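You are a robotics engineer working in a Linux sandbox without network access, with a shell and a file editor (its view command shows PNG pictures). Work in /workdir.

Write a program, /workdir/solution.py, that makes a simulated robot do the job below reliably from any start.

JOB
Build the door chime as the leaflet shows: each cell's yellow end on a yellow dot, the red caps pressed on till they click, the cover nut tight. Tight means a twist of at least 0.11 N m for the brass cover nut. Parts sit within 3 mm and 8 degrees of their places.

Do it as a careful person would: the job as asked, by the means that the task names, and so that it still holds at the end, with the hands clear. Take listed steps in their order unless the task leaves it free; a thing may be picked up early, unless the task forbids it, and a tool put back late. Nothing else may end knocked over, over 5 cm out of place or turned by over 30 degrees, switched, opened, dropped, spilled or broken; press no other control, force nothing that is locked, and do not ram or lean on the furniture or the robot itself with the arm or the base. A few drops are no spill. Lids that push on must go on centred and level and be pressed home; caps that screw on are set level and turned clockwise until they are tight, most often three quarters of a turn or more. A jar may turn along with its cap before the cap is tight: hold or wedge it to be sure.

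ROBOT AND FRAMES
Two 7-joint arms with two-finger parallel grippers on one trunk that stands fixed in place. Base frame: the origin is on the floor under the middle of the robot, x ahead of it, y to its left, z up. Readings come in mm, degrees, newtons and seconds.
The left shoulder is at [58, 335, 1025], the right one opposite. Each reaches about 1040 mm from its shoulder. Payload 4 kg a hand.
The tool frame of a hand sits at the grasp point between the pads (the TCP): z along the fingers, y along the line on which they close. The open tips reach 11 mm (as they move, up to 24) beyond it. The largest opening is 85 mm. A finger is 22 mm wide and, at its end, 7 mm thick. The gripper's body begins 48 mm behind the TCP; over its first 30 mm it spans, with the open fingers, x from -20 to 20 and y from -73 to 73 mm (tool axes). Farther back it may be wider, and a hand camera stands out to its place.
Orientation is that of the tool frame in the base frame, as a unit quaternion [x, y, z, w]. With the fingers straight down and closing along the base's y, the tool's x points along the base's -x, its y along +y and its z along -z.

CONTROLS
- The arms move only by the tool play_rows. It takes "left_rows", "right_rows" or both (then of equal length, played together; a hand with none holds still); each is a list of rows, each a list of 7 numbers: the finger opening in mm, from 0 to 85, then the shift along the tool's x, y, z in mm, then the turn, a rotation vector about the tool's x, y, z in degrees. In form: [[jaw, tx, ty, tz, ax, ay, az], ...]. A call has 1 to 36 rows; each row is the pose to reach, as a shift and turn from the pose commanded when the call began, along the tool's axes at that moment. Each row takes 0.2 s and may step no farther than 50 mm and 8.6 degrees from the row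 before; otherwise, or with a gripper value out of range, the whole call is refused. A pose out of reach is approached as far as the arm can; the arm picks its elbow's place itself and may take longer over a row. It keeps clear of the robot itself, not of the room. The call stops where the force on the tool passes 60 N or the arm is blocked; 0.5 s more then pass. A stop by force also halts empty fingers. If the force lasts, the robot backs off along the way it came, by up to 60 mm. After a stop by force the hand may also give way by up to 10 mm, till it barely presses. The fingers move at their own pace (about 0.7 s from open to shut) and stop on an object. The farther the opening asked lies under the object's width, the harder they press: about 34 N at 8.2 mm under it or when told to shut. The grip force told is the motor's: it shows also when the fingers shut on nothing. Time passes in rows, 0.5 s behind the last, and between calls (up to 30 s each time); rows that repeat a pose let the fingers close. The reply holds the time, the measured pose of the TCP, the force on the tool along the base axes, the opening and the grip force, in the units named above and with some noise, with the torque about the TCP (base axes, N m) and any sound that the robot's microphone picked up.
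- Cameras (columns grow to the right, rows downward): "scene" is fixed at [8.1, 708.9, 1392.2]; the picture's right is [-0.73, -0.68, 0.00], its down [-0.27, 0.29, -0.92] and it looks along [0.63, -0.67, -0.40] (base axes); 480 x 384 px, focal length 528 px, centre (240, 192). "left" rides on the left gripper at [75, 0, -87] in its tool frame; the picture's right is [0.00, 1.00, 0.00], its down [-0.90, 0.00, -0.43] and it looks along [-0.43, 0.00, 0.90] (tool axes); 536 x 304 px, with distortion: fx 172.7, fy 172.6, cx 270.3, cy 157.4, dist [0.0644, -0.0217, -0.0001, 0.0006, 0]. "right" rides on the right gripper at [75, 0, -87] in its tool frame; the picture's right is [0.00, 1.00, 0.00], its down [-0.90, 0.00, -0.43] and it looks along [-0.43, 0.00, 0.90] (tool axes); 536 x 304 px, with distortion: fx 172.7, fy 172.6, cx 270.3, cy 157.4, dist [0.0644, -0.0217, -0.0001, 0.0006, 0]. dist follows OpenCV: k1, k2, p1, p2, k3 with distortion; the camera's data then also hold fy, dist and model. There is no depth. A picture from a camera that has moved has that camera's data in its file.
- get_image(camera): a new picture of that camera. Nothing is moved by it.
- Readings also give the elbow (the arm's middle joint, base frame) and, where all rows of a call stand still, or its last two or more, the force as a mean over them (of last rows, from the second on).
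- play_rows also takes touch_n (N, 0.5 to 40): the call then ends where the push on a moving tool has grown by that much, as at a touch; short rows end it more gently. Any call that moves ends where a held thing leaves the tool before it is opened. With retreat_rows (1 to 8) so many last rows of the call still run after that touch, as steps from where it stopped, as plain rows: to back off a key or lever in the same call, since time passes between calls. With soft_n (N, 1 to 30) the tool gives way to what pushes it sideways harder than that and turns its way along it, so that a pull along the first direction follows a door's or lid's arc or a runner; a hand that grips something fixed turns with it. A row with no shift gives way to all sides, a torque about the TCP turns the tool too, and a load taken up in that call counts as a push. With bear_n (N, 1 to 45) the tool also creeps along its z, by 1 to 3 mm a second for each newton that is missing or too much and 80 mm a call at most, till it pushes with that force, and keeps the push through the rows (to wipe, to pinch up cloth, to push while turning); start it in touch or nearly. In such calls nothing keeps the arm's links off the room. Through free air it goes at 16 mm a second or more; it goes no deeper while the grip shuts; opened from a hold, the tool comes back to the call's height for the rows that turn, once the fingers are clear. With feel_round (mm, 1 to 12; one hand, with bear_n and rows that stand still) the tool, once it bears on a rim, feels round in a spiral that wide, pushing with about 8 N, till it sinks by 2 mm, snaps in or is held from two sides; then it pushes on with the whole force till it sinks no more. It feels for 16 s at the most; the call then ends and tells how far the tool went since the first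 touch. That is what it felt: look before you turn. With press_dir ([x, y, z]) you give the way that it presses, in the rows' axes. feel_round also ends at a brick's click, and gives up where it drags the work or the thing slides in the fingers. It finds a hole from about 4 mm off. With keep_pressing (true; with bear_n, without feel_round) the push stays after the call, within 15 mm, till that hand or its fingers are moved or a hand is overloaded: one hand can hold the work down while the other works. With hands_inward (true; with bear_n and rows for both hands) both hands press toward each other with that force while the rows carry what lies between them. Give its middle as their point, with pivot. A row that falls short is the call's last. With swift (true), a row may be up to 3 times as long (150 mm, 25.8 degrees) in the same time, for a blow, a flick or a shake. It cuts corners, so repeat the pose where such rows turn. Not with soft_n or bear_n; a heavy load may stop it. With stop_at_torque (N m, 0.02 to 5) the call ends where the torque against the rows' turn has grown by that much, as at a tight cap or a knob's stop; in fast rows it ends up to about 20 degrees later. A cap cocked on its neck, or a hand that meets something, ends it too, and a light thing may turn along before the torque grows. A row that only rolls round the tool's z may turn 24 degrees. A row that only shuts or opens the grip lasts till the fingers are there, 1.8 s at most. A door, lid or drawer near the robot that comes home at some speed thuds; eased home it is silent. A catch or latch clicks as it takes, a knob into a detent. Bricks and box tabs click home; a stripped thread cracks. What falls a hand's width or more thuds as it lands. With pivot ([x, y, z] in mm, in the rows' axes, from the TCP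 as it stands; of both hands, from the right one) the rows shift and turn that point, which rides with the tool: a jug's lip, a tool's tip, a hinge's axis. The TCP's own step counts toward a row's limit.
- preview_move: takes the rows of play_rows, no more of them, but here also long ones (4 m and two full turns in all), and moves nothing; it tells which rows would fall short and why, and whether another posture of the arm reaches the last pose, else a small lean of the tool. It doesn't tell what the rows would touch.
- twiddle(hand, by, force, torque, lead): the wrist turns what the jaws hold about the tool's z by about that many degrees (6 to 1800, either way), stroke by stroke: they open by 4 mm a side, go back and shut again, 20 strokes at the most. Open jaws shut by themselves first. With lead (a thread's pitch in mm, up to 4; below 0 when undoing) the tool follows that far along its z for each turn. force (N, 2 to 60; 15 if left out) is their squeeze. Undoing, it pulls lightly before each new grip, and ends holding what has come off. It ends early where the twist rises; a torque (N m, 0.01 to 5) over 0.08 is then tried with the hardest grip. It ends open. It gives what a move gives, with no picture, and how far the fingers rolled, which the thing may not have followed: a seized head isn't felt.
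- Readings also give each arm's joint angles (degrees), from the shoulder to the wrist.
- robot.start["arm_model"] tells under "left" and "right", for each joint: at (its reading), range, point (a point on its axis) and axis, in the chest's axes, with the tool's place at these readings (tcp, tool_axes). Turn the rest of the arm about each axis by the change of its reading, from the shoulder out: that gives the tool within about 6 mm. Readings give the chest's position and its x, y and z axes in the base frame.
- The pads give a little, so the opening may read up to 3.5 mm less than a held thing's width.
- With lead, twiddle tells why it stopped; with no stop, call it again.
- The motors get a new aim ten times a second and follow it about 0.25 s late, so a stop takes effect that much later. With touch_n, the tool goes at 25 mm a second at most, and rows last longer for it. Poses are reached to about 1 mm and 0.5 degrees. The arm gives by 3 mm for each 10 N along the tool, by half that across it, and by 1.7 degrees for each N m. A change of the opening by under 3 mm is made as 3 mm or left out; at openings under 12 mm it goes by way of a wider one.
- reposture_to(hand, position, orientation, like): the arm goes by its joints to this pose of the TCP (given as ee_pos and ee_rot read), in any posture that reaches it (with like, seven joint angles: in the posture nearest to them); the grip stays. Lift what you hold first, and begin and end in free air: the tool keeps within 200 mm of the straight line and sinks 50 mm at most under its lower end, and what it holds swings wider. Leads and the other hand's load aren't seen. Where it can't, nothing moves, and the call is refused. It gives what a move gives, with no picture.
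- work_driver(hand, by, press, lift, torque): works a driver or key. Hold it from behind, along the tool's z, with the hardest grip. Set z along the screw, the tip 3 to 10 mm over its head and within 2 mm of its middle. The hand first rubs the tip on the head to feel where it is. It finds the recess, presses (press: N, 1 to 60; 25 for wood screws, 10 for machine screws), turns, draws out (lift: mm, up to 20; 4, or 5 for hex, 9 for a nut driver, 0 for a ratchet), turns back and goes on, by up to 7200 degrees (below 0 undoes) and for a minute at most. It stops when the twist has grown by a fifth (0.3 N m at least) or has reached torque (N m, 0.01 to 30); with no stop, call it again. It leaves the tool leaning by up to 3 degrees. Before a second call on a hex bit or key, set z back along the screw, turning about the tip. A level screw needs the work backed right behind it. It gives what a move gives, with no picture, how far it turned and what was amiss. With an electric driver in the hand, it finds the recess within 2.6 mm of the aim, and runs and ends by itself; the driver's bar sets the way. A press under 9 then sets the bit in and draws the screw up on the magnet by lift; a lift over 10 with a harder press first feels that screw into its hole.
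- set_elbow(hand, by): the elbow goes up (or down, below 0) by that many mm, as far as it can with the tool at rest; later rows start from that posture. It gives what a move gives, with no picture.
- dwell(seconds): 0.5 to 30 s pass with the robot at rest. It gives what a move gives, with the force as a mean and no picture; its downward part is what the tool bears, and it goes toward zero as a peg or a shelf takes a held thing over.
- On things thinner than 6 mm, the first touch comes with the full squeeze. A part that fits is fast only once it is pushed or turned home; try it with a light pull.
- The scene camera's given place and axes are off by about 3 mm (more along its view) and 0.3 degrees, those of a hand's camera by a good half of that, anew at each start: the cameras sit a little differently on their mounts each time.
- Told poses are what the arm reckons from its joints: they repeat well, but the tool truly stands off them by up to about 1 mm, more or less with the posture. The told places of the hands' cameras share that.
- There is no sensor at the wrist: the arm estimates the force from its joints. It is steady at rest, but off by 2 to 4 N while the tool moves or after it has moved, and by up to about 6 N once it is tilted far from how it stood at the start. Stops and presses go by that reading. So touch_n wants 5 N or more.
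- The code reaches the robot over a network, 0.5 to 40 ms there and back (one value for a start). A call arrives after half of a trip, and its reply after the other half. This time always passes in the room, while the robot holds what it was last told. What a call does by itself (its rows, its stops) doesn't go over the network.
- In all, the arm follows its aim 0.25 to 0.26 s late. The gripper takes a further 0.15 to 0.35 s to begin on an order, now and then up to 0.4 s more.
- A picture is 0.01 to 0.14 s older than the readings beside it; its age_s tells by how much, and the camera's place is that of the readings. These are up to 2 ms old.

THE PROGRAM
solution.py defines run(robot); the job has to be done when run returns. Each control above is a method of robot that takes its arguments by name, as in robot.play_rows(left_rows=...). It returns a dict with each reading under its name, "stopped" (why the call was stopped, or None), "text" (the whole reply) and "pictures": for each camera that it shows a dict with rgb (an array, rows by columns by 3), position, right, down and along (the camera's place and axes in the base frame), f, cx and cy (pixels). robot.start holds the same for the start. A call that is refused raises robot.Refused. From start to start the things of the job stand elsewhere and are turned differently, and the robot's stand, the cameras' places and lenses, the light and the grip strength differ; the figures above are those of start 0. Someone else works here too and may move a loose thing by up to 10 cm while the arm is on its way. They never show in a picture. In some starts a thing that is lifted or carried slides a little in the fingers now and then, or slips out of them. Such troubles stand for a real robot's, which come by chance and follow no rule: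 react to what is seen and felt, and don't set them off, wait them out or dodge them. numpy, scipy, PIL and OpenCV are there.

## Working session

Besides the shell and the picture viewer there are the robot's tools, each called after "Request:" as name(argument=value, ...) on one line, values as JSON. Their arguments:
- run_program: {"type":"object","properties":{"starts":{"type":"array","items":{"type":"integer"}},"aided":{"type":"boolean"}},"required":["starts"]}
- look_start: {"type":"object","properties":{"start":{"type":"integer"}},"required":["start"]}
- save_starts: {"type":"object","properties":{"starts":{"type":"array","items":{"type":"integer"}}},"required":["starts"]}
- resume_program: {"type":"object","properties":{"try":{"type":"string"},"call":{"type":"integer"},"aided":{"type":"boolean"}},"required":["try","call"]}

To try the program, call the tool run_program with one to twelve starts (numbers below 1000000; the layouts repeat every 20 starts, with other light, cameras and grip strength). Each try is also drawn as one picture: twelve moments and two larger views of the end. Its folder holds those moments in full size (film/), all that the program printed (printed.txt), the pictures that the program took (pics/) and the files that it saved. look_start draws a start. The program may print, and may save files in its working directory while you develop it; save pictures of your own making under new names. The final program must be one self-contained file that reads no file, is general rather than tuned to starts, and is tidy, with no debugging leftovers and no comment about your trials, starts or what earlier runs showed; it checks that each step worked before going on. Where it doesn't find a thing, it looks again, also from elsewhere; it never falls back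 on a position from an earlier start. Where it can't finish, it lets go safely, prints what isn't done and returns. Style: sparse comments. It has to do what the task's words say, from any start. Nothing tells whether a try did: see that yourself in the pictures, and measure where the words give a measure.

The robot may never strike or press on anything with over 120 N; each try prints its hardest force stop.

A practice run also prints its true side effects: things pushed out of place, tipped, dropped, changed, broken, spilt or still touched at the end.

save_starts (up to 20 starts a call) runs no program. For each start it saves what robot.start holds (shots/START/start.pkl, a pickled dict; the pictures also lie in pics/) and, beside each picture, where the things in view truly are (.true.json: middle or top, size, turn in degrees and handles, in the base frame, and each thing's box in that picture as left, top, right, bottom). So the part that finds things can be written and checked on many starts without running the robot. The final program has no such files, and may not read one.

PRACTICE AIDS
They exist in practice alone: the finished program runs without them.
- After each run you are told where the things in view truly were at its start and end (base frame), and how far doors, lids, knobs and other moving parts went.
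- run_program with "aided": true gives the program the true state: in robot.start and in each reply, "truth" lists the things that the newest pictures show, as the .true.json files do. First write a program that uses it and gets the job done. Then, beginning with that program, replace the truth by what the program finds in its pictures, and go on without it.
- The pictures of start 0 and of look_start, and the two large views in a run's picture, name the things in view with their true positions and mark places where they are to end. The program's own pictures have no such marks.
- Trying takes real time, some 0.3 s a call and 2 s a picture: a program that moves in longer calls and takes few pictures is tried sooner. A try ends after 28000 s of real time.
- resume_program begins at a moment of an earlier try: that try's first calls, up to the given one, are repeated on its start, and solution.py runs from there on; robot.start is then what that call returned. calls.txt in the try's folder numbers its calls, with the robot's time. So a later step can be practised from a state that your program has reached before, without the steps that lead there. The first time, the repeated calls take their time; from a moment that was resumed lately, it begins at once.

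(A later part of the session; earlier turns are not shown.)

```bash
cd /workdir && cat src/a_vision.py src/b_parts.py
```

```text
"""Builds the door chime: cells, clamp, coil, grommets, tone bars, caps, cover, nut.

Lengths are in mm, angles in degrees, poses are 4x4 matrices. A part's frame has its
origin in the middle of its underside. The chime's frame is that of its base plate:
x towards the coil's end, y towards the long bar, z up from the bench.
"""
import copy
from contextlib import suppress
from dataclasses import dataclass
from functools import partial

import cv2
import numpy as np
from scipy import ndimage
from scipy.spatial.transform import Rotation


# ---------------------------------------------------------------- geometry

def pose(x=0.0, y=0.0, z=0.0, yaw=0.0):
    T = np.eye(4)
    T[:3, :3] = Rotation.from_euler("z", yaw, degrees=True).as_matrix()
    T[:3, 3] = x, y, z
    return T


def twist(v):
    """The pose of a shift v[:3] and a rotation vector v[3:6]."""
    T = np.eye(4)
    T[:3, :3] = Rotation.from_rotvec(np.array(v[3:6], float), degrees=True).as_matrix()
    T[:3, 3] = v[:3]
    return T


def untwist(T):
    return np.r_[T[:3, 3], Rotation.from_matrix(T[:3, :3]).as_rotvec(degrees=True)]


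def inv(T):
    return np.linalg.inv(T)


def apply(T, points):
    return np.asarray(points, float) @ T[:3, :3].T + T[:3, 3]


def yaw_of(T):
    return float(np.degrees(np.arctan2(T[1, 0], T[0, 0])))


def tilt_of(T):
    return float(np.degrees(np.arccos(np.clip(T[2, 2], -1, 1))))


def wrap(angle, period=360.0):
    return (angle + period / 2) % period - period / 2


def apart(A, B):
    return float(np.hypot(*(A[:2, 3] - B[:2, 3])))


def box(length, width, z0, z1, x=0.0, y=0.0):
    return np.array([[x + i * length / 2, y + j * width / 2, z]
                     for z in {z0, z1} for i in (-1, 1) for j in (-1, 1)], float)


def rounded(length, width, z0, z1, r, x=0.0):
    rings = [(r * (1 - np.cos(a)), r * (1 - np.sin(a))) for a in np.radians([0, 30, 60, 90])]
    return np.vstack([box(length - 2 * d, width - 2 * d, z0 + h, z1 - h, x) for d, h in rings])


def cylinder(diameter, z0, z1, x=0.0, y=0.0):
    a = np.linspace(0, 2 * np.pi, 32, endpoint=False)
    ring = np.c_[x + np.cos(a) * diameter / 2, y + np.sin(a) * diameter / 2]
    return np.vstack([np.c_[ring, np.full(len(a), z)] for z in {z0, z1}])


def rod(diameter, x0, x1, z):
    return cylinder(diameter, x0, x1)[:, ::-1] + [0, 0, z]


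# ---------------------------------------------------------------- pictures

# Mixes of red, green and blue (each relative to the bench's wood) in which a material stands out.
TINTS = {"white": (-1, 0, 1), "brass": (-1.5, 2, -0.5), "red": (1, -1, 0), "cell": (-1, 2, -1),
         "dark": (-1, 0, 0), "blue": (-1, 0, 0.6), "light": (0, 1, 0), "not dark": (1, 0, 0),
         "not brass": (1.5, -2, 0.5)}


def ramp(value, low, high):
    return np.clip((value - low) / (high - low), 0, 1)


def likeness(colour, material):
    """From 0 to 1, how much colours (relative to the wood) look like a material."""
    r, g, b = np.moveaxis(np.maximum(colour, 0.01), -1, 0)
    warm, yellow = np.log(r / g), np.log(g / b)
    tests = {
        "wood": lambda: ramp(abs(warm), 0.22, 0.12) * ramp(yellow, -0.35, -0.2) * ramp(r, 0.2, 0.35),
        "white": lambda: ramp(yellow, -0.1, -0.25) * ramp(g, 0.55, 0.8) * ramp(warm, -0.6, -0.45),
        "dark": lambda: ramp(r, 0.45, 0.3) * ramp(warm, -0.6, -0.4) * ramp(yellow, 0.9, 0.5),
        "red": lambda: ramp(warm, 0.22, 0.42) * ramp(yellow, 0.9, 0.6) * ramp(r, 0.12, 0.22),
        "orange": lambda: ramp(warm, 0.2, 0.35) * ramp(yellow, 0.3, 0.6) * ramp(r, 0.25, 0.4),
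        "brown": lambda: ramp(warm, 0.08, 0.18) * ramp(g, 0.7, 0.5),
        "blue": lambda: ramp(warm, -0.35, -0.6) * ramp(yellow, -0.4, -0.7),
        "green": lambda: ramp(warm, -0.35, -0.65) * ramp(yellow, -0.55, -0.35),
        "brass": lambda: (ramp(yellow - 11 * warm, 0.35, 0.65) * ramp(yellow, 0.25, 0.45)
                          * ramp(warm, -0.45, -0.3) * ramp(r, 0.2, 0.35)),
    }
    return tests[material]().astype(np.float32)


def tip_reach(gap):
    """How far the fingertips stand beyond the TCP."""
    return float(np.interp(gap, [0, 20, 30, 40, 60, 85], [24, 24, 23.3, 22.3, 18.7, 11]))


def gripper_solids(gap):
    g, t = gap / 2, tip_reach(gap)
    solids = [box(40, 80, -70, -48)]
    for s in (-1, 1):
        solids.append(box(22, 12, t - 42, t - 3, 0, s * (g + 6)))
        solids.append(np.vstack([box(26, 33, t - 40, t - 40, 0, s * (g + 16.5)),
                                 box(36, 55 + g / 3, -62, -62, 0, s * (36 + g / 6))]))
    return solids


class View:
    """A hand camera's picture, with the camera's corrected pose."""

    def __init__(self, picture, mount, tool, gap, wood=None):
        self.told = np.eye(4)
        axes = np.c_[picture["right"], picture["down"], picture["along"]]
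        self.told[:3, :3] = Rotation.from_matrix(axes).as_matrix()
        self.told[:3, 3] = picture["position"]
        self.place(mount)
        self.tool, self.gap = tool, gap
        self.focal = np.array([picture["f"], picture.get("fy", picture["f"])])
        self.centre = np.array([picture["cx"], picture["cy"]])
        self.dist = np.array(picture.get("dist", np.zeros(5)), float)
        self.rgb = np.asarray(picture["rgb"], np.float32)[..., :3]
        self.clear = np.pad(np.ones(np.subtract(self.rgb.shape[:2], 4), np.uint8), 2)
        self.hide(apply(tool, solid) for solid in gripper_solids(gap))
        self.wood = self.wood_colour(wood)
        self.colour = (self.rgb + 4) / (self.wood + 4)

    def place(self, mount):
        self.camera = self.told @ twist(mount)
        self.eye = self.camera[:3, 3]

    def hide(self, solids):
        for solid in solids:
            outline = cv2.convexHull(self.project(solid).round().astype(np.int32))
            cv2.fillConvexPoly(self.clear, outline, 0)

    def without(self, solids):
        other = copy.copy(self)
        other.clear = self.clear.copy()
        other.hide(solids)
        return other

    def wood_colour(self, guess):
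        pixels = self.rgb[self.clear > 0][::5] + 4
        hue = np.log(pixels[:, :2] / pixels[:, 1:])
        usable = (pixels[:, 0] > 60) & (pixels[:, 0] < 254)
        if guess is None:
            aim, span = np.array([0.3, 0.7]), np.array([0.15, 0.35])
        else:
            aim, span = np.log((guess[:2] + 4) / (guess[1:] + 4)), np.array([0.06, 0.2])
        alike = usable & (np.abs(hue - aim) < span).all(1)
        if alike.sum() < 1000 and guess is not None:
            return guess
        return (np.median(pixels[alike if alike.any() else usable], axis=0) - 4).astype(np.float32)

    def flat(self, points):
        p = (np.asarray(points, float) - self.eye) @ self.camera[:3, :3]
        return p[..., :2] / np.maximum(p[..., 2:], 1.0)

    def project(self, points):
        q = self.flat(points)
        x, y = q[..., 0], q[..., 1]
        k1, k2, p1, p2, k3 = self.dist
        r = np.minimum(x * x + y * y, 3.3)
        g = 1 + r * (k1 + r * (k2 + r * k3))
        bent = np.stack([x * g + 2 * p1 * x * y + p2 * (r + 2 * x * x),
                         y * g + 2 * p2 * x * y + p1 * (r + 2 * y * y)], -1)
        return np.clip(bent * self.focal + self.centre, -3000, 3000)

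    def sample(self, image, pixels, method=cv2.INTER_LINEAR):
        pixels = np.asarray(pixels, np.float32)
        return cv2.remap(image, pixels[..., 0], pixels[..., 1], method)

    def tint(self, name):
        return self.colour @ np.array(TINTS[name], np.float32)

    def colours_at(self, points):
        """Colours at a grid of points, and whether each is in sight."""
        pixels = self.project(points)
        return self.sample(self.colour, pixels), self.sample(self.clear, pixels, cv2.INTER_NEAREST) > 0


def find_edges(view, shape, T, reach):
    """Looks across the outlines of a shape's solids for the picture's edges.

    Returns the outline points (in the shape's frame), their outward normals and the
    edges' places (in the picture), and a weight for each."""
    found = []
    for tint in sorted({tint for _, tint in shape}):
        points, tangents = [], []
        for solid in (s for s, t in shape if t == tint):
            flat = view.flat(apply(T, solid)) * view.focal
            ring = cv2.convexHull(flat.astype(np.float32), returnPoints=False)[:, 0]
            a, b = ring, np.roll(ring, -1)
            lengths = np.linalg.norm(flat[b] - flat[a], axis=1) + 1e-9
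            ends = np.cumsum(lengths)
            count = int(np.clip(ends[-1] / 2, 16, 400))
            along = (np.arange(count) + 0.5) * ends[-1] / count
            k = np.searchsorted(ends, along)
            step = solid[b[k]] - solid[a[k]]
            points.append(solid[b[k]] - step * ((ends[k] - along) / lengths[k])[:, None])
            tangents.append(step / np.linalg.norm(step, axis=1, keepdims=True))
        points, tangents = np.vstack(points), np.vstack(tangents)
        pixels = view.project(apply(T, points))
        d = view.project(apply(T, points + 0.2 * tangents)) - pixels
        normals = np.c_[d[:, 1], -d[:, 0]] / (np.linalg.norm(d, axis=1, keepdims=True) + 1e-12)
        offsets = np.arange(-reach - 1.5, reach + 1.51, 0.25)
        lines = pixels[:, None] + offsets[None, :, None] * normals[:, None]
        near = lines[:, np.abs(offsets) <= 1.5]
        seen = view.sample(view.clear, near, cv2.INTER_NEAREST).all(1)
        profile = view.sample(view.tint(tint), lines, cv2.INTER_CUBIC)
        drop = -4 * ndimage.gaussian_filter1d(profile, 2.5, axis=1, order=1, mode="nearest")
        drop *= view.sample(view.clear, lines, cv2.INTER_NEAREST)
        best = 6 + np.argmax((drop * (1 - 0.4 * (offsets / reach) ** 2))[:, 6:-6], axis=1)
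        before, peak, after = (drop[np.arange(len(best)), best + i] for i in (-1, 0, 1))
        fine = 0.5 * (after - before) / np.maximum(2 * peak - before - after, 1e-6)
        edges = pixels + normals * (offsets[best] + 0.25 * np.clip(fine, -3, 3))[:, None]
        usual = np.percentile(peak[seen], 70) if seen.any() else 1.0
        weight = np.clip(peak / max(0.7 * usual, 0.04), 0, 1) ** 2 * (peak > 0.02) * (np.abs(fine) < 3)
        found.append([part[seen] for part in (points, normals, edges, weight)])
    return [np.concatenate(parts) for parts in zip(*found)]


def solve(misses, weights, x, prior, spread, scale):
    """Robust Gauss-Newton steps; returns the estimate and its standard deviations."""
    for _ in range(4):
        r = misses(x)
        J = np.stack([(misses(x + 0.01 * e) - r) / 0.01 for e in np.eye(len(x))], 1)
        w = 3 * weights / (1 + (r / scale) ** 2) ** 2
        H = J.T @ (J * w[:, None]) + np.diag(1 / spread ** 2)
        x = x - np.linalg.solve(H, J.T @ (w * r) + (x - prior) / spread ** 2)
    return x, np.sqrt(np.diag(np.linalg.inv(H)))


class Fit:
    """The pose near T at which a shape's outlines lie on the edges in the views.

    spread tells how far it may differ from T along and about the shape's own axes."""

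    def __init__(self, views, shape, T, spread, reach=6):
        spread = np.r_[np.maximum(spread, 1e-3), 0.3]
        x = np.zeros(7)
        for span in (reach, reach, (reach + 2) / 2, 2, 1.5):
            edges = [find_edges(view, shape, T @ twist(x), span) for view in views]
            weights = np.concatenate([e[3] for e in edges])

            def misses(x):
                at = T @ twist(x)
                return np.concatenate([((view.project(apply(at, points)) - seen) * normals).sum(1) + x[6]
                                       for view, (points, normals, seen, _) in zip(views, edges)])

            x, sigma = solve(misses, weights, x, np.zeros(7), spread, max(0.5, span - 1))
        self.pose, self.sigma, self.swell = T @ twist(x), sigma[:6], x[6]
        good = (np.abs(misses(x)) < 0.7) & (weights > 0.2)
        self.support = int(good.sum())
        self.score = self.support / max(len(good), 8)


# ---------------------------------------------------------------- the kit

PLATE_TOP, BED_TOP, COLLAR_TOP, PIN_TOP, STUD_TOP = 8.0, 11.0, 14.0, 36.0, 59.3
CRADLES = (-72.0, -44.0, -16.0, 12.0)
DOT_Y = 18.5
PINS = ((-56.0, 45.0), (56.0, 45.0), (-40.0, -45.0), (40.0, -45.0))
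STUD_X = 58.0


@dataclass(eq=False)
class Part:
    name: str
    size: tuple          # length, width, height
    shape: list          # convex solids, each with the tint that shows its outline
    patch: tuple         # what is searched for: material, length, width, x, z, margin
    marks: tuple = ()    # materials that show at points on its top
    period: int = 360    # the turn after which it looks the same, 0 if round
    rests: tuple = (0,)  # heights at which it may lie
    tips: float = 1.5    # where the fingertips go, over its underside
    width: float = 14.0  # what the fingers then span
    grip_x: float = 0.0
    squeeze: float = 9.0                      # how far under its width the fingers are sent
    play: tuple = (2, 0.3, 0, 0, 0, 0)        # how it may be off in the fingers
    held: list = None                         # its shape there, if the fingers hide much of it

    @property
    def turns(self):
        return range(0, 360, 180 if self.period else 15)

    def grip(self, yaw, pitch):
        """A hand's pose, in the part's frame, as it holds the part."""
        tips = pose(self.grip_x, 0, self.tips + 11 * abs(np.sin(np.radians(pitch))), yaw)
        return tips @ twist([0, 0, 0, 0, -pitch, 0]) @ pose(z=tip_reach(self.width))


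def holes(diameter, x, z, tint):
    return [(cylinder(diameter, z, z, side * x), tint) for side in (-1, 1)]


def tone_bar(name, length, x):
    return Part(name, (length, 20, 4), [(box(length, 20, 4, 4), "brass")] + holes(6.5, x, 4, "not brass"),
                ("brass", length, 20, 0, 4, 4), period=180, rests=(12, 0), tips=-1.5, width=20,
                play=(2, 0.5, 1, 1, 2, 1))


PLATE = Part("base", (230, 125, 8), [(rounded(230, 125, 0, PLATE_TOP, 1.5), "white")],
             ("white", 230, 125, 0, 6, 8), period=180)
CELL = Part("cell", (50, 14.2, 14.2), [(rod(13.1, -24.3, 24.3, 7.1), "cell")],
            ("green", 34, 14, -8, 7, 6), (("brass", [(15, 0, 14), (20, 0, 14)]),),
            rests=(5.4, 0), tips=3.5, width=14.2)
CLAMP = Part("clamp", (158, 14, 9), [(box(158, 14, 0, 9), "blue")],
             ("blue", 158, 14, 0, 5, 6), period=180, rests=(12, 0), tips=1.5, play=(2, 0.5, 0.3, 0.3, 1, 1))
COIL = Part("coil", (62, 28, 30),
            [(box(33, 25.5, 29, 29), "red")] + [(rod(4, 21 * end, 31 * end, 19.5), "white") for end in (-1, 1)],
            ("orange", 28, 28, 0, 22, 12), period=180, tips=17, width=26,
            held=[(box(32, 25.5, 29, 29), "not dark")])
GROMMET = Part("grommet", (14, 14, 10), [(cylinder(13, 0.5, 9.5), "dark")],
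               ("dark", 14, 14, 0, 5, 7), period=0, squeeze=5)
LONG_BAR = tone_bar("long bar", 190, 56)
SHORT_BAR = tone_bar("short bar", 156, 40)
CAP = Part("cap", (14, 14, 12), [(np.vstack([cylinder(13, 0, 11), cylinder(11, 12, 12)]), "red")],
           ("red", 14, 14, 0, 6, 8), period=0)
COVER = Part("cover", (230, 125, 51),
             [(rounded(95.5, 24, 36, 51, 2.5, -26), "light")]
             + [(box(3.75, 25.75, 39, 39, 12 * i - 89.5, y), "dark") for i in range(16) for y in (-39, 39)],
             ("white", 95, 24, -26, 48, 10),
             (("brown", [(x, y, 39) for x in (40, 75, 105) for y in (-18, 18)]),
              ("brown", [(-100, y, 39) for y in (-18, 0, 18)])), tips=41, width=24, grip_x=-5,
             play=(2, 2, 1, 3, 2, 1))
NUT = Part("nut", (22, 22, 14), [(cylinder(22.3, 14, 14), "brass"), (cylinder(6, 14, 14), "not brass")],
           ("brass", 22, 22, 0, 14, 6), period=0, tips=4, width=22)


def solids_of(part, T, margin=2.0):
    length, width, height = part.size
    return apply(T, box(length + 2 * margin, width + 2 * margin, 0, height + margin))


# ---------------------------------------------------------------- finding things

def patch_scores(like, seen, length, width, margin, pitch):
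    """How well a rectangle along the map's rows is filled, and its surroundings are not."""
    def mean(l, w, x=0.0, y=0.0):
        size = (int(l / pitch) | 1, int(w / pitch) | 1)
        value = (cv2.blur(like, size) + 0.03) / (cv2.blur(seen, size) + 0.06)
        return np.roll(value, (-round(y / pitch), -round(x / pitch)), (0, 1))

    end = min(0.7 * width, length / 3)
    inner = [mean(0.7 * length, 0.7 * width)]
    if length > 1.5 * width:
        inner += [mean(end, 0.7 * width, s * (length - end - 4) / 2) for s in (-1, 1)]
    outer = [mean(6, width, s * (length / 2 + margin + 3)) for s in (-1, 1)]
    outer += [mean(length, 6, 0, s * (width / 2 + margin + 3)) for s in (-1, 1)]
    whole = mean(length + 2, width + 2)
    return 0.6 * (np.min(inner, axis=0) - np.max(outer, axis=0)) + 0.4 * whole


def candidates(view, part, centre, radius):
    """For each place around centre where the part's patch shows, the rough poses it may have."""
    material, length, width, x, z, margin = part.patch
    pitch = 2.0 if width < 50 else 4.0
    n = int((radius + length / 2 + 20) / pitch)
    X, Y = np.meshgrid(*[np.arange(-n, n + 1) * pitch] * 2)
    colour, seen = view.colours_at(np.dstack([X, Y, np.full_like(X, z)]) + centre)
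    maps = np.dstack([likeness(colour, material) * seen, seen]).astype(np.float32)
    best, turn = np.zeros(X.shape, np.float32), np.zeros(X.shape)
    for yaw in np.arange(0, 180, max(3, 500 // length)) if length > width else [0]:
        M = cv2.getRotationMatrix2D((n, n), float(yaw), 1)
        turned = cv2.warpAffine(maps, M, X.shape)
        score = patch_scores(*cv2.split(turned), length, width, margin, pitch)
        score = cv2.warpAffine(score, M, X.shape, flags=cv2.WARP_INVERSE_MAP)
        turn[score > best] = yaw
        best = np.maximum(best, score)
    best[np.hypot(X, Y) > radius] = 0
    found = []
    while best.max() > 0.45 and len(found) < 8:
        k = np.unravel_index(best.argmax(), best.shape)
        flips = range(0, part.period or 1, 180 if length > width else 20)
        found.append([pose(*centre + [X[k], Y[k], 0], turn[k] + flip) @ pose(-x) for flip in flips])
        best[np.hypot(X - X[k], Y - Y[k]) < max(width, 0.3 * length)] = 0
    return found


def share(view, material, points):
    """How much the points that are in sight look like the material; 0.5 if none is."""
    colour, seen = view.colours_at(np.asarray(points)[None])
    return float(likeness(colour, material)[seen].mean()) if seen.any() else 0.5


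def shows(view, part, T):
    """Whether the part's colours show where they would if it were at T."""
    material, length, width, x, z, _ = part.patch
    patch = np.vstack([box(k * length, width / 2, z, z, x) for k in (0.4, 0.5, 0.6)])
    return all(share(view, material, apply(T, points)) > 0.4 for material, points in ((material, patch), *part.marks))


def lying(views, part, T, reach=6, rise=0.0):
    spread = [6, 6, rise, 0, 0, 6 if part.period else 0]
    if part is COVER:
        T, reach = Fit(views, part.shape[:1], T, spread, 2 * reach).pose, 2
    return Fit(views, part.shape, T, spread, reach)


def sightings(view, part, centre, radius):
    """The fits of this part that the view shows lying around centre, a point on the bench."""
    fits = []
    for poses in candidates(view, part, centre + [0, 0, part.rests[0]], radius):
        tried = [lying([view], part, T, 4) for T in poses
                 if all(share(view, material, apply(T, points)) > 0.4 for material, points in part.marks)]
        fits += sorted((fit for fit in tried if fit.score > 0.35), key=lambda fit: fit.score)[-1:]
    return fits


def fit_mount(views, T):
    """The camera's offset on its mount and the plate's pose that agree best with all views."""
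    spread = np.array([2.5, 2.5, 4, 0.2, 0.2, 0.2, 5, 5, 0.1, 0.1, 0.1, 3, 0.3])
    x = np.zeros(13)

    def placed(x):
        for view in views:
            view.place(x[:6])
        return T @ twist(x[6:12])

    def misses(x):
        at = placed(x)
        return np.concatenate([((view.project(apply(at, points)) - seen) * normals).sum(1) + x[12]
                               for view, (points, normals, seen, _) in zip(views, edges)])

    for span in (8, 6, 4, 2, 1.5, 1.5):
        edges = [find_edges(view, PLATE.shape, placed(x), span) for view in views]
        x, _ = solve(misses, np.concatenate([e[3] for e in edges]), x, np.zeros(13), spread, max(0.5, span - 1))
    at = placed(x)
    return x[:6], pose(*at[:3, 3], yaw_of(at))
```

```bash
cd /workdir && cat src/c_hand.py; sed -n 1,300p src/d_job.py
```

```text
# ---------------------------------------------------------------- the arms

FLIP = np.diag([-1.0, 1.0, -1.0, 1.0])
REACH, WRIST, TIPS = 722.0, 310.0, 24.0


def raised(T, by):
    return pose(z=by) @ T


def envelope(gap):
    """Points on the outside of a hand: fingers, knuckles, body, wrist and camera."""
    g, t = gap / 2, tip_reach(gap)
    parts = [box(l, 2 * w, z, z) for l in (0, 22) for w, z in ((g, -t), (g + 7, -t), (g + 12, 12 - t))]
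    parts += [box(30, 2 * g + 64, 42 - t, 42 - t), box(40, g + 104, 50, 75)]
    parts += [cylinder(90, z, z)[::4] for z in range(90, 300, 40)]
    parts += [box(40, w, 70, 115, -78) for w in (0, 124)]
    return np.vstack(parts)


class Slipped(Exception):
    pass


class Hand:
    """One arm. Its poses are the TCP's, with z up the fingers and x away from the camera."""

    def __init__(self, robot, side):
        self.robot, self.side = robot, side
        self.sign = 1 if side == "left" else -1
        self.shoulder = np.array(robot.start["chest position"]) + [58, 335 * self.sign, 0]
        self.clicks = 0
        self.read(robot.start)
        self.aim, self.jaw = self.at, 85.0
        self.mount, self.wood, self.chime = np.zeros(6), None, None
        self.load = self.grip = self.origin = None

    def read(self, reply):
        tool = np.eye(4)
        tool[:3, :3] = Rotation.from_quat(reply[self.side + "_ee_rot"]).as_matrix()
        tool[:3, 3] = reply[self.side + "_ee_pos"]
        self.at = tool @ FLIP
        self.gap = reply[self.side + "_opening"]
        self.squeeze = reply[self.side + "_grasp_force"]
        self.force = np.array(reply[self.side + "_ft_force"])
        self.elbow = np.array(reply[self.side + "_elbow"])
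        self.joints = np.array(reply[self.side + "_joint angles"])
        self.clicks += any(line.startswith("heard") and ("snap" in line or "click" in line)
                           for line in reply["text"].splitlines())

    def holds(self, part):
        return self.squeeze > 2 and -5.5 < self.gap - part.width < 3

    def look(self):
        reply = self.robot.get_image(camera=self.side)
        view = View(reply["pictures"][self.side], self.mount, self.at @ FLIP, self.gap, self.wood)
        if self.wood is None:
            self.wood = view.wood
        keep(self, reply, view)  #D
        return view

    def slack(self, H):
        return REACH - np.linalg.norm(apply(H, [0, 0, WRIST]) - self.shoulder)

    def bearing(self, H):
        return np.degrees(np.arctan2(H[1, 3] - self.shoulder[1], H[0, 3] - self.shoulder[0]))

    def roll(self, H):
        """How far the last joint stands from its outer stop; it goes from about -10 to 335."""
        return wrap(self.sign * (yaw_of(H) - self.bearing(H)) - 160) + 160

    def strain(self, H):
        """A cost for a pose: beyond reach, across the trunk, near the last joint's stops."""
        roll = self.roll(H)
        return (2 * max(0, -self.slack(raised(H, 25))) + max(0, -self.sign * H[1, 3] - 130)
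                + 0.5 * max(0, 10 - roll, roll - 320) + 8 * max(0, -5 - roll, roll - 330)
                + abs(self.coordinates(H)[6]) / 30)

    def facing(self, H, yaw=0.0):
        """An upright pose at H's place, as near to this yaw as the last joint likes."""
        roll = wrap(self.sign * (yaw - self.bearing(H)) - 80) + 80
        return pose(*H[:3, 3], self.bearing(H) + self.sign * max(roll, 30))

    def leaned(self, H):
        """H, leaning outwards about the fingertips as little as brings it within reach."""
        b = np.radians(self.bearing(H))
        axis = H[:3, :3].T @ [np.sin(b), -np.cos(b), 0]
        for angle in np.arange(0, 25, 0.5):
            leaning = H @ pose(z=-TIPS) @ twist(np.r_[0, 0, 0, axis * angle]) @ pose(z=TIPS)
            if self.slack(leaning) >= 0:
                break
        return leaning

    def coordinates(self, H):
        yaw = self.bearing(H) + self.sign * self.roll(H)
        return np.r_[H[:3, 3], untwist(inv(pose(*H[:3, 3], yaw)) @ H)[3:], yaw]

    def move(self, *goals, jaw=None, step=45.0, rest=0, **options):
        """Goes through the poses and stays for rest rows. Returns why it stopped, or None."""
        self.jaw = self.jaw if jaw is None else float(jaw)
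        points = [self.coordinates(self.aim)]
        for goal in goals or [self.aim]:
            a, b = points[-1], self.coordinates(goal)
            far, turn = np.linalg.norm((b - a)[:3]), np.linalg.norm((b - a)[3:6]) + abs(b[6] - a[6])
            if far > 0.02 or turn > 0.02 or len(points) == 1:
                points += list(np.linspace(a, b, 1 + int(np.ceil(max(far / step, turn / 8, 1))))[1:])
        points += points[-1:] * rest
        while len(points) > 1:
            count = int(np.cumprod([abs(p[6] - points[0][6]) < 170 for p in points[1:37]]).sum())
            way = [pose(*p[:3], p[6]) @ twist(np.r_[0, 0, 0, p[3:6]]) for p in points[1:count + 1]]
            rows = [[self.jaw, *map(float, untwist(FLIP @ inv(self.aim) @ H @ FLIP))] for H in way]
            reply = self.robot.play_rows(**{self.side + "_rows": rows}, **options)
            self.read(reply)
            miss = untwist(inv(way[-1]) @ self.at)
            trace(self, way[-1], reply, options)  #D
            if self.load and not self.holds(self.load):
                self.aim, self.load = self.at, None
                raise Slipped
            if reply["stopped"]:
                self.aim = self.at
                return reply["stopped"]
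            if np.linalg.norm(self.force) > 10:
                self.aim = way[-1]
            else:
                self.aim = self.at if np.abs(miss).max() > 2.5 else way[-1] @ twist(miss / 2)
                if np.linalg.norm(miss[:3]) > 15 or np.linalg.norm(miss[3:]) > 8:
                    return "the arm fell short"
            points = [self.coordinates(self.aim)] + points[count:] * (count + 1 < len(points))
        return None

    def splay(self):
        """How far the elbow stands out of the upright plane through shoulder and wrist."""
        x, y, _ = apply(self.at, [0, 0, WRIST]) - self.shoulder
        return self.sign * (self.elbow - self.shoulder) @ [-y, x, 0] / np.hypot(x, y)

    def raise_elbow(self):
        """Keeps the elbow away from the walls."""
        if self.splay() > 45:
            self.follow(self.robot.set_elbow(hand=self.side, by=60))

    def wound_up(self):
        return self.splay() > 110 or np.abs(self.joints[[0, 2, 4]]).max() > 135

    def unwind(self):
        """Brings the joints back to an upright posture, with the tool where it is."""
        tool = self.at @ FLIP
        like = [-self.sign * self.bearing(self.at), 15, 0, 80, 0, 85, 170 - self.roll(self.at)]
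        self.follow(self.robot.reposture_to(hand=self.side, position=tool[:3, 3].tolist(), like=list(map(float, like)),
                                            orientation=Rotation.from_matrix(tool[:3, :3]).as_quat().tolist()))

    def follow(self, reply):
        self.read(reply)
        self.aim = self.at
        trace(self, self.aim, reply, "FOLLOW")  #D

    def set_jaw(self, jaw):
        self.load = None
        self.move(jaw=jaw, rest=2)

    def rise(self, by, **options):
        return self.move(self.leaned(raised(self.aim, by)), **options)

    def twiddle(self, by, torque):
        """Turns a nut clockwise. Tells whether the twist rose to the torque."""
        reply = self.robot.twiddle(hand=self.side, by=by, force=15, torque=torque, lead=1.0)
        self.follow(reply)
        self.jaw = self.gap
        return "rose to the torque" in (reply["stopped"] or "")


# ---------------------------------------------------------------- the job

TRANSIT, LANE = 72.0, 45.0
# Places in the chime's frame, and the hand's pitch, from which the bench is looked over.
OVERVIEWS = {"left": [(-170, -10, 130, 0), (-340, -10, 130, 0), (-420, 130, 170, 25), (-260, 90, 160, 20)],
             "right": [(0, -20, 130, 0), (170, -10, 130, 0), (290, -10, 130, 0), (280, 130, 180, 25),
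                       (190, 130, 180, 25)]}
FIXTURES = ([(pose(), (230, 125, PLATE_TOP)), (pose(STUD_X), (10, 10, STUD_TOP))]
            + [(pose(-30, y), (100, 3, 20)) for y in (-27.5, 27.5)]
            + [(pose(x, y), (8, 8, PIN_TOP)) for x, y in (*PINS, (-102.5, 0), (42.5, 0))])
KIT = {COVER: 1, LONG_BAR: 1, SHORT_BAR: 1, CLAMP: 1, COIL: 1, CELL: 4, CAP: 4, GROMMET: 4, NUT: 1}
# Heights over its seat: where a part first meets the chime, where it counts as in, where it is sent;
# and the push that it may get.
SEATING = {CELL: (9, 6, -6, 25), CLAMP: (9.5, 2.5, -3, 10), COIL: (8, 2.5, -3, 8), GROMMET: (22, 2.5, -2, 14),
           LONG_BAR: (12, 4, 2, 10), SHORT_BAR: (12, 4, 2, 10), CAP: (8, 4, -3, 14), COVER: (17, 2.5, -3, 12),
           NUT: (5.6, 2.3, -6, 8)}
# How far over its seat a part may stand once it is pressed, and the hardest press that it may get.
PRESSES = {CELL: (1, 38), CLAMP: (1.5, 15), COIL: (1.5, 15), GROMMET: (2, 5), LONG_BAR: (1.5, 12),
           SHORT_BAR: (1.5, 12), CAP: (1, 45), COVER: (1.5, 15), NUT: (2.5, -9)}
COVER_SEAT, NUT_SEAT = pose(z=PLATE_TOP), pose(STUD_X, 0, 47)
THREAD, TIGHT = 6.7, 0.17


class Failure(Exception):
    pass


def aligned(T, other):
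    """T, or T turned half round, whichever is more like the other pose."""
    return T @ pose(yaw=180 * (T[:3, 0] @ other[:3, 0] < 0))


def distances(points, T, size):
    p = apply(inv(T), points) - [0, 0, size[2] / 2]
    return np.linalg.norm(np.maximum(np.abs(p) - np.divide(size, 2), 0), axis=-1)


class Job:
    def __init__(self, robot):
        self.robot = robot
        self.left, self.right = Hand(robot, "left"), Hand(robot, "right")
        self.active = self.chime = self.bench = self.sides = None
        self.leaflets = []
        self.needed = dict(KIT)
        self.loose = {part: [] for part in KIT}
        self.built = []

    # ------------------------------------------------------------ getting about

    def park(self, hand):
        y = 400 if hand is self.left else -330
        if self.chime is not None:
            y = self.chime[1, 3] + (430 if hand is self.left else -310)
        goal = hand.facing(pose(400, y, hand.shoulder[2] + 80), 0 if hand is self.left else -60)
        if hand.chime is None:
            hand.raise_elbow()
            hand.move(goal)
        else:
            self.travel(hand, goal, above=50)

    def use(self, hand):
        if self.active not in (None, hand):
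            self.park(self.active)
        self.active = hand

    def cruise(self, hand):
        """The TCP's height over the bench at which fingers and load pass over everything."""
        if not hand.load:
            return TRANSIT + TIPS
        underside = apply(inv(hand.grip), box(*hand.load.size[:2], 0, 0))
        return TRANSIT + max(TIPS, hand.grip[2, 3], -underside[:, 2].min())

    def unwind(self, hand):
        """Sets the arm's posture right, high over the bench's front on the arm's own side."""
        H = pose(430, 0.8 * hand.shoulder[1], hand.shoulder[2] + 90)
        H = hand.facing(H, hand.bearing(H) + hand.sign * hand.roll(hand.aim))
        hand.move(*self.route(hand, H, 50, LANE), touch_n=20)
        if np.linalg.norm(hand.at[:3, 3] - H[:3, 3]) < 60:
            with suppress(self.robot.Refused):
                hand.unwind()

    def route(self, hand, goal, above, lane):
        """Poses that lead to goal above everything on the bench, keeping in front of the leaflet."""
        C = hand.chime if self.bench is None else self.bench
        turn = abs(hand.coordinates(goal)[6] - hand.coordinates(hand.aim)[6])
        if hand.load:
            lane = min(lane, 75 - hand.load.size[0 if turn > 25 else 1] / 2)
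        ends = []
        for H in (hand.aim, goal):
            _, v, w = apply(inv(C), H[:3, 3])
            lifted = raised(H, max(0, self.cruise(hand) + above - w))
            ends.append([lifted, pose(*C[:3, 1] * min(0, lane - v)) @ lifted])
        way = ends[0] + ends[1][::-1]
        if apart(hand.aim, goal) < 40 and turn < 20 and not above:
            way = [raised(H, max(hand.aim[2, 3], goal[2, 3]) - H[2, 3]) for H in (hand.aim, goal)]
        return [hand.leaned(H) for H in way + [goal]]

    def travel(self, hand, goal, above=0, lane=LANE, jaw=None, rest=2):
        hand.raise_elbow()
        for again in range(3):
            if hand.wound_up() and apart(hand.aim, goal) > 40 or again == 2:
                self.unwind(hand)
            care = {"touch_n": 15} if again else {}
            if not hand.move(*self.route(hand, goal, above + 40 * bool(again), lane), jaw=jaw, rest=rest,
                             step=32 if hand.load else 45, **care):
                return
        raise Failure("the hand's way is blocked")

    def obstacles(self, ignore=None):
        boxes = [(self.chime @ T, size) for T, size in FIXTURES]
        boxes += [(self.chime @ seat, part.size) for part, seat in self.built]
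        boxes += [(T, part.size) for part in KIT for T in self.likely(part) if T is not ignore]
        return boxes

    def crowding(self, poses, gap, ignore):
        """A cost for each pose of a hand that comes near other things."""
        points = np.array([apply(H, envelope(gap)) for H in poses])
        cost = np.zeros(len(poses))
        for T, (length, width, height) in self.obstacles(ignore):
            if apart(T, poses[0]) < 250:
                cost += 40 * np.maximum(3 - distances(points, T, (length, width, height - 3)).min(1), 0)
        for leaflet in self.leaflets:
            cost += 8 * np.maximum(16 - distances(points, *leaflet).min(1), 0)
        return cost

    # ------------------------------------------------------------ finding the way round

    def find_chime(self, hand):
        hand.raise_elbow()
        for x, y in ((400, -70), (480, -70), (400, -220), (400, 80)):
            hand.move(hand.facing(pose(x, y, hand.shoulder[2] + 90)), jaw=85, rest=2)
            view = hand.look()
            for z in hand.shoulder[2] - np.array([120, 150, 90, 180]):
                for rough, in candidates(view, PLATE, np.array([x + 80, y, z]), 280):
                    fit = lying([view], PLATE, rough, 8, 30)
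                    fit = lying([view], PLATE, fit.pose, 4, 10)
                    if fit.score > 0.7 and fit.support > 60:
                        return aligned(fit.pose, pose(yaw=-90) if self.chime is None else self.chime)
        raise Failure("the chime's base was not found")

    def calibrate(self, hand):
        """Feels the base's height, then fits camera mount and base to views from four sides."""
        self.use(hand)
        for again in range(3):
            hand.chime = self.find_chime(hand) if again or self.chime is None else self.chime
            bed = hand.facing(hand.chime @ pose(-30, 0, BED_TOP + TIPS))
            self.travel(hand, raised(bed, 20), jaw=0)
            self.touch(hand, raised(bed, -20), slack=35)
            C = raised(hand.chime, hand.at[2, 3] - bed[2, 3])
            views = []
            for k in range(4):
                H = hand.facing(C @ pose(-30 * hand.sign, 0, 100)) @ pose(yaw=hand.sign * 90 * k)
                hand.move(*([] if k else [raised(hand.aim, 60)]), hand.leaned(H), jaw=85, rest=2)
                views.append(hand.look())
            mount, C = fit_mount(views, C)
            log("mount", hand.side, mount, untwist(C), [lying([v], PLATE, C, 2).score for v in views])  #D
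            if abs(mount[:3]).max() < 12 and all(Fit([v], PLATE.shape, C, np.zeros(6), 2).score > 0.6 for v in views):
                hand.mount, hand.chime = mount, C
                return views
        raise Failure("the chime's base could not be measured")

    def touch(self, hand, goal, slack=1e9, force=7, step=10):
        """Moves towards goal until the hand meets something within slack of it."""
        for _ in range(3):
            stopped = hand.move(goal, step=step, touch_n=force)
            if not stopped or np.linalg.norm(hand.at[:3, 3] - goal[:3, 3]) < slack:
                break
        return stopped

    def read_dots(self, views):
        """Turns the chime's frame so that the dots lie in the cradles, and tells each one's side."""
        def yellow(C):
            return np.array([[np.mean([share(view, "brass", apply(C, cylinder(5, BED_TOP, BED_TOP, x, y)))
                                       for view in views]) for y in (-DOT_Y, DOT_Y)] for x in CRADLES])

        turn = max(pose(), pose(yaw=180), key=lambda T: np.ptp(yellow(self.right.chime @ T), axis=1).sum())
        self.chime = self.right.chime = self.right.chime @ turn
        log("dots", yellow(self.chime).tolist())  #D
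        return np.where(yellow(self.chime).argmax(1), 1, -1)

    def overviews(self, hand, shift=0):
        self.use(hand)
        views = []
        for u, v, w, pitch in OVERVIEWS[hand.side]:
            H = hand.facing(self.bench @ pose(u + shift, v, w)) @ twist([0, 0, 0, 0, -pitch, 0])
            self.travel(hand, H, jaw=85, lane=130 if hand.aim[2, 3] > H[2, 3] - 55 else LANE)
            views.append(hand.look())
        return views

    def find_leaflets(self, views):
        """Leaning boxes for the leaflets, from the white along their feet."""
        us, vs = np.arange(-640, 320, 4), np.arange(80, 170, 2)
        grid = apply(self.bench, np.dstack([*np.meshgrid(us, vs), np.zeros((len(vs), len(us)))]))
        white, count = 0, 1e-6
        for view in views:
            colour, seen = view.colours_at(grid)
            seen &= np.linalg.norm(grid - view.eye, axis=2) < 400
            white, count = white + likeness(colour, "white") * seen, count + seen
        white = white / count > 0.4
        foot = int(np.argmax(white[:, us > -300].sum(1) > 50))
        runs = ndimage.label(ndimage.binary_closing(white[max(foot - 4, 0):foot + 5].any(0), np.ones(5)))[0]
        for run, in ndimage.find_objects(runs):
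            u0, u1 = us[run][0] - 2, us[run][-1] + 2
            if u1 - u0 > 60:
                T = self.bench @ pose((u0 + u1) / 2, vs[foot] - 3) @ twist([0, 0, 0, -23, 0, 0])
                self.leaflets.append((T @ pose(0, 100, -100), (u1 - u0, 200, 400)))
                log("leaflet", u0, u1, vs[foot])  #D

    def likely(self, part):
        return self.loose[part][:self.needed[part]]

    def spot(self, view, part, centre, radius):
        """Sightings of loose parts of this kind: those on the bench and on no other known thing."""
        solids = [apply(T, box(length, 0, 100, height, 0, -width / 2)) for T, (length, width, height) in self.leaflets]
        solids += [solids_of(PLATE, self.chime)] + [solids_of(p, self.chime @ T) for p, T in self.built]
        solids += [solids_of(p, T) for p in KIT if p.size[0] > part.size[0] for T in self.likely(p)]
        free = view.without(solids)
        fits = []
        for fit in sightings(view, part, np.r_[centre[:2], self.chime[2, 3]], radius):
            middle = apply(fit.pose, [[[0, 0, part.size[2] / 2]]])
            ring = apply(fit.pose, cylinder(part.size[0] + 24, 0, 0))
            if free.colours_at(middle)[1].all() and (part.period or share(free, "wood", ring) > 0.5):
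                fits.append(fit)
        return fits

    def survey(self, views, part):
        """Where the views show parts of this kind, the surest first."""
        heaps = []
        for view in views:
            for fit in self.spot(view, part, apply(view.tool, [-30, 0, 0]), 240):
                heap = next((h for h in heaps if apart(h[0].pose, fit.pose) < 12), [])
                if not heap:
                    heaps.append(heap)
                heap.append(fit)
        heaps.sort(key=lambda heap: -sum(fit.score ** 2 for fit in heap))
        log("stock", part.name, [(np.round(h[0].pose[:2, 3]).tolist(), [round(f.score, 1) for f in h]) for h in heaps])  #D
        return [max(heap, key=lambda fit: fit.support * fit.score).pose for heap in heaps]

    def prepare(self):
        self.park(self.left)
        self.sides = self.read_dots(self.calibrate(self.right))
        self.bench = self.chime
        views = self.overviews(self.right)
        self.calibrate(self.left)
        if apart(self.left.chime, self.chime) > 6:
            self.chime = self.right.chime = raised(self.left.chime, self.chime[2, 3] - self.left.chime[2, 3])
        views += self.overviews(self.left)
        self.find_leaflets(views)
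        for part in KIT:
            self.loose[part] = self.survey(views, part)

    def search(self, part, shift):
        for hand in sorted((self.left, self.right), key=lambda hand: hand is not self.active):
            self.loose[part] = self.survey(self.overviews(hand, shift), part)
            if self.loose[part]:
                break

    def look_for_lost(self, hand, part):
        u, v, _ = apply(inv(self.bench), hand.at[:3, 3])
        self.travel(hand, hand.facing(self.bench @ pose(u, min(v, LANE), 130)), jaw=85)
        TAG[0] = "lost " + part.name  #D
        found = [T for T in self.survey([hand.look()], part) if all(apart(T, P) > 10 for P in self.loose[part])]
        self.loose[part] = found[:1] + self.loose[part]

    # ------------------------------------------------------------ taking a part

    def plan(self, hand, part, T, seat):
        """The best grip for taking the part from T to its seat, and what it costs."""
        options = []
        for pitch in (0, 4, 8, 13, -4, -8):
            grips = [part.grip(yaw, pitch) for yaw in part.turns]
            taking = [T @ G for G in grips]
            placing = np.array([hand.strain(self.chime @ seat @ G) for G in grips])
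            cost = (self.crowding(taking, part.width + 10, T) + [hand.strain(H) for H in taking]
                    + (placing if part.period == 360 else placing.min()) + 2.5 * abs(pitch))
            options.append((cost.min() + 4 * (hand is not self.active), grips[cost.argmin()]))
            if cost.min() < 2.5 * abs(pitch) + 10:
                break
        return min(options, key=lambda option: option[0])

    def fetch(self, part, seat):
        """Takes one loose part of this kind, and returns the hand that holds it."""
        searches = 0
        for _ in range(12):
            if not self.loose[part]:
                if searches == 3:
                    break
                self.search(part, (0, 60, -60)[searches])
                searches += 1
                continue
            cost, G, hand, T = min(((*self.plan(hand, part, T, seat), hand, T) for T in self.likely(part)
                                    for hand in (self.left, self.right)), key=lambda option: option[0])
            log("plan", part.name, hand.side, cost, (inv(self.chime) @ T)[:3, 3], untwist(G))  #D
            TAG[0] = "hover " + part.name  #D
            self.use(hand)
            if part is COVER:
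                self.watch(hand, hand.facing(hand.chime))
            self.travel(hand, raised(T @ G, part.size[2] - part.tips + 22), jaw=part.width + 10)
```

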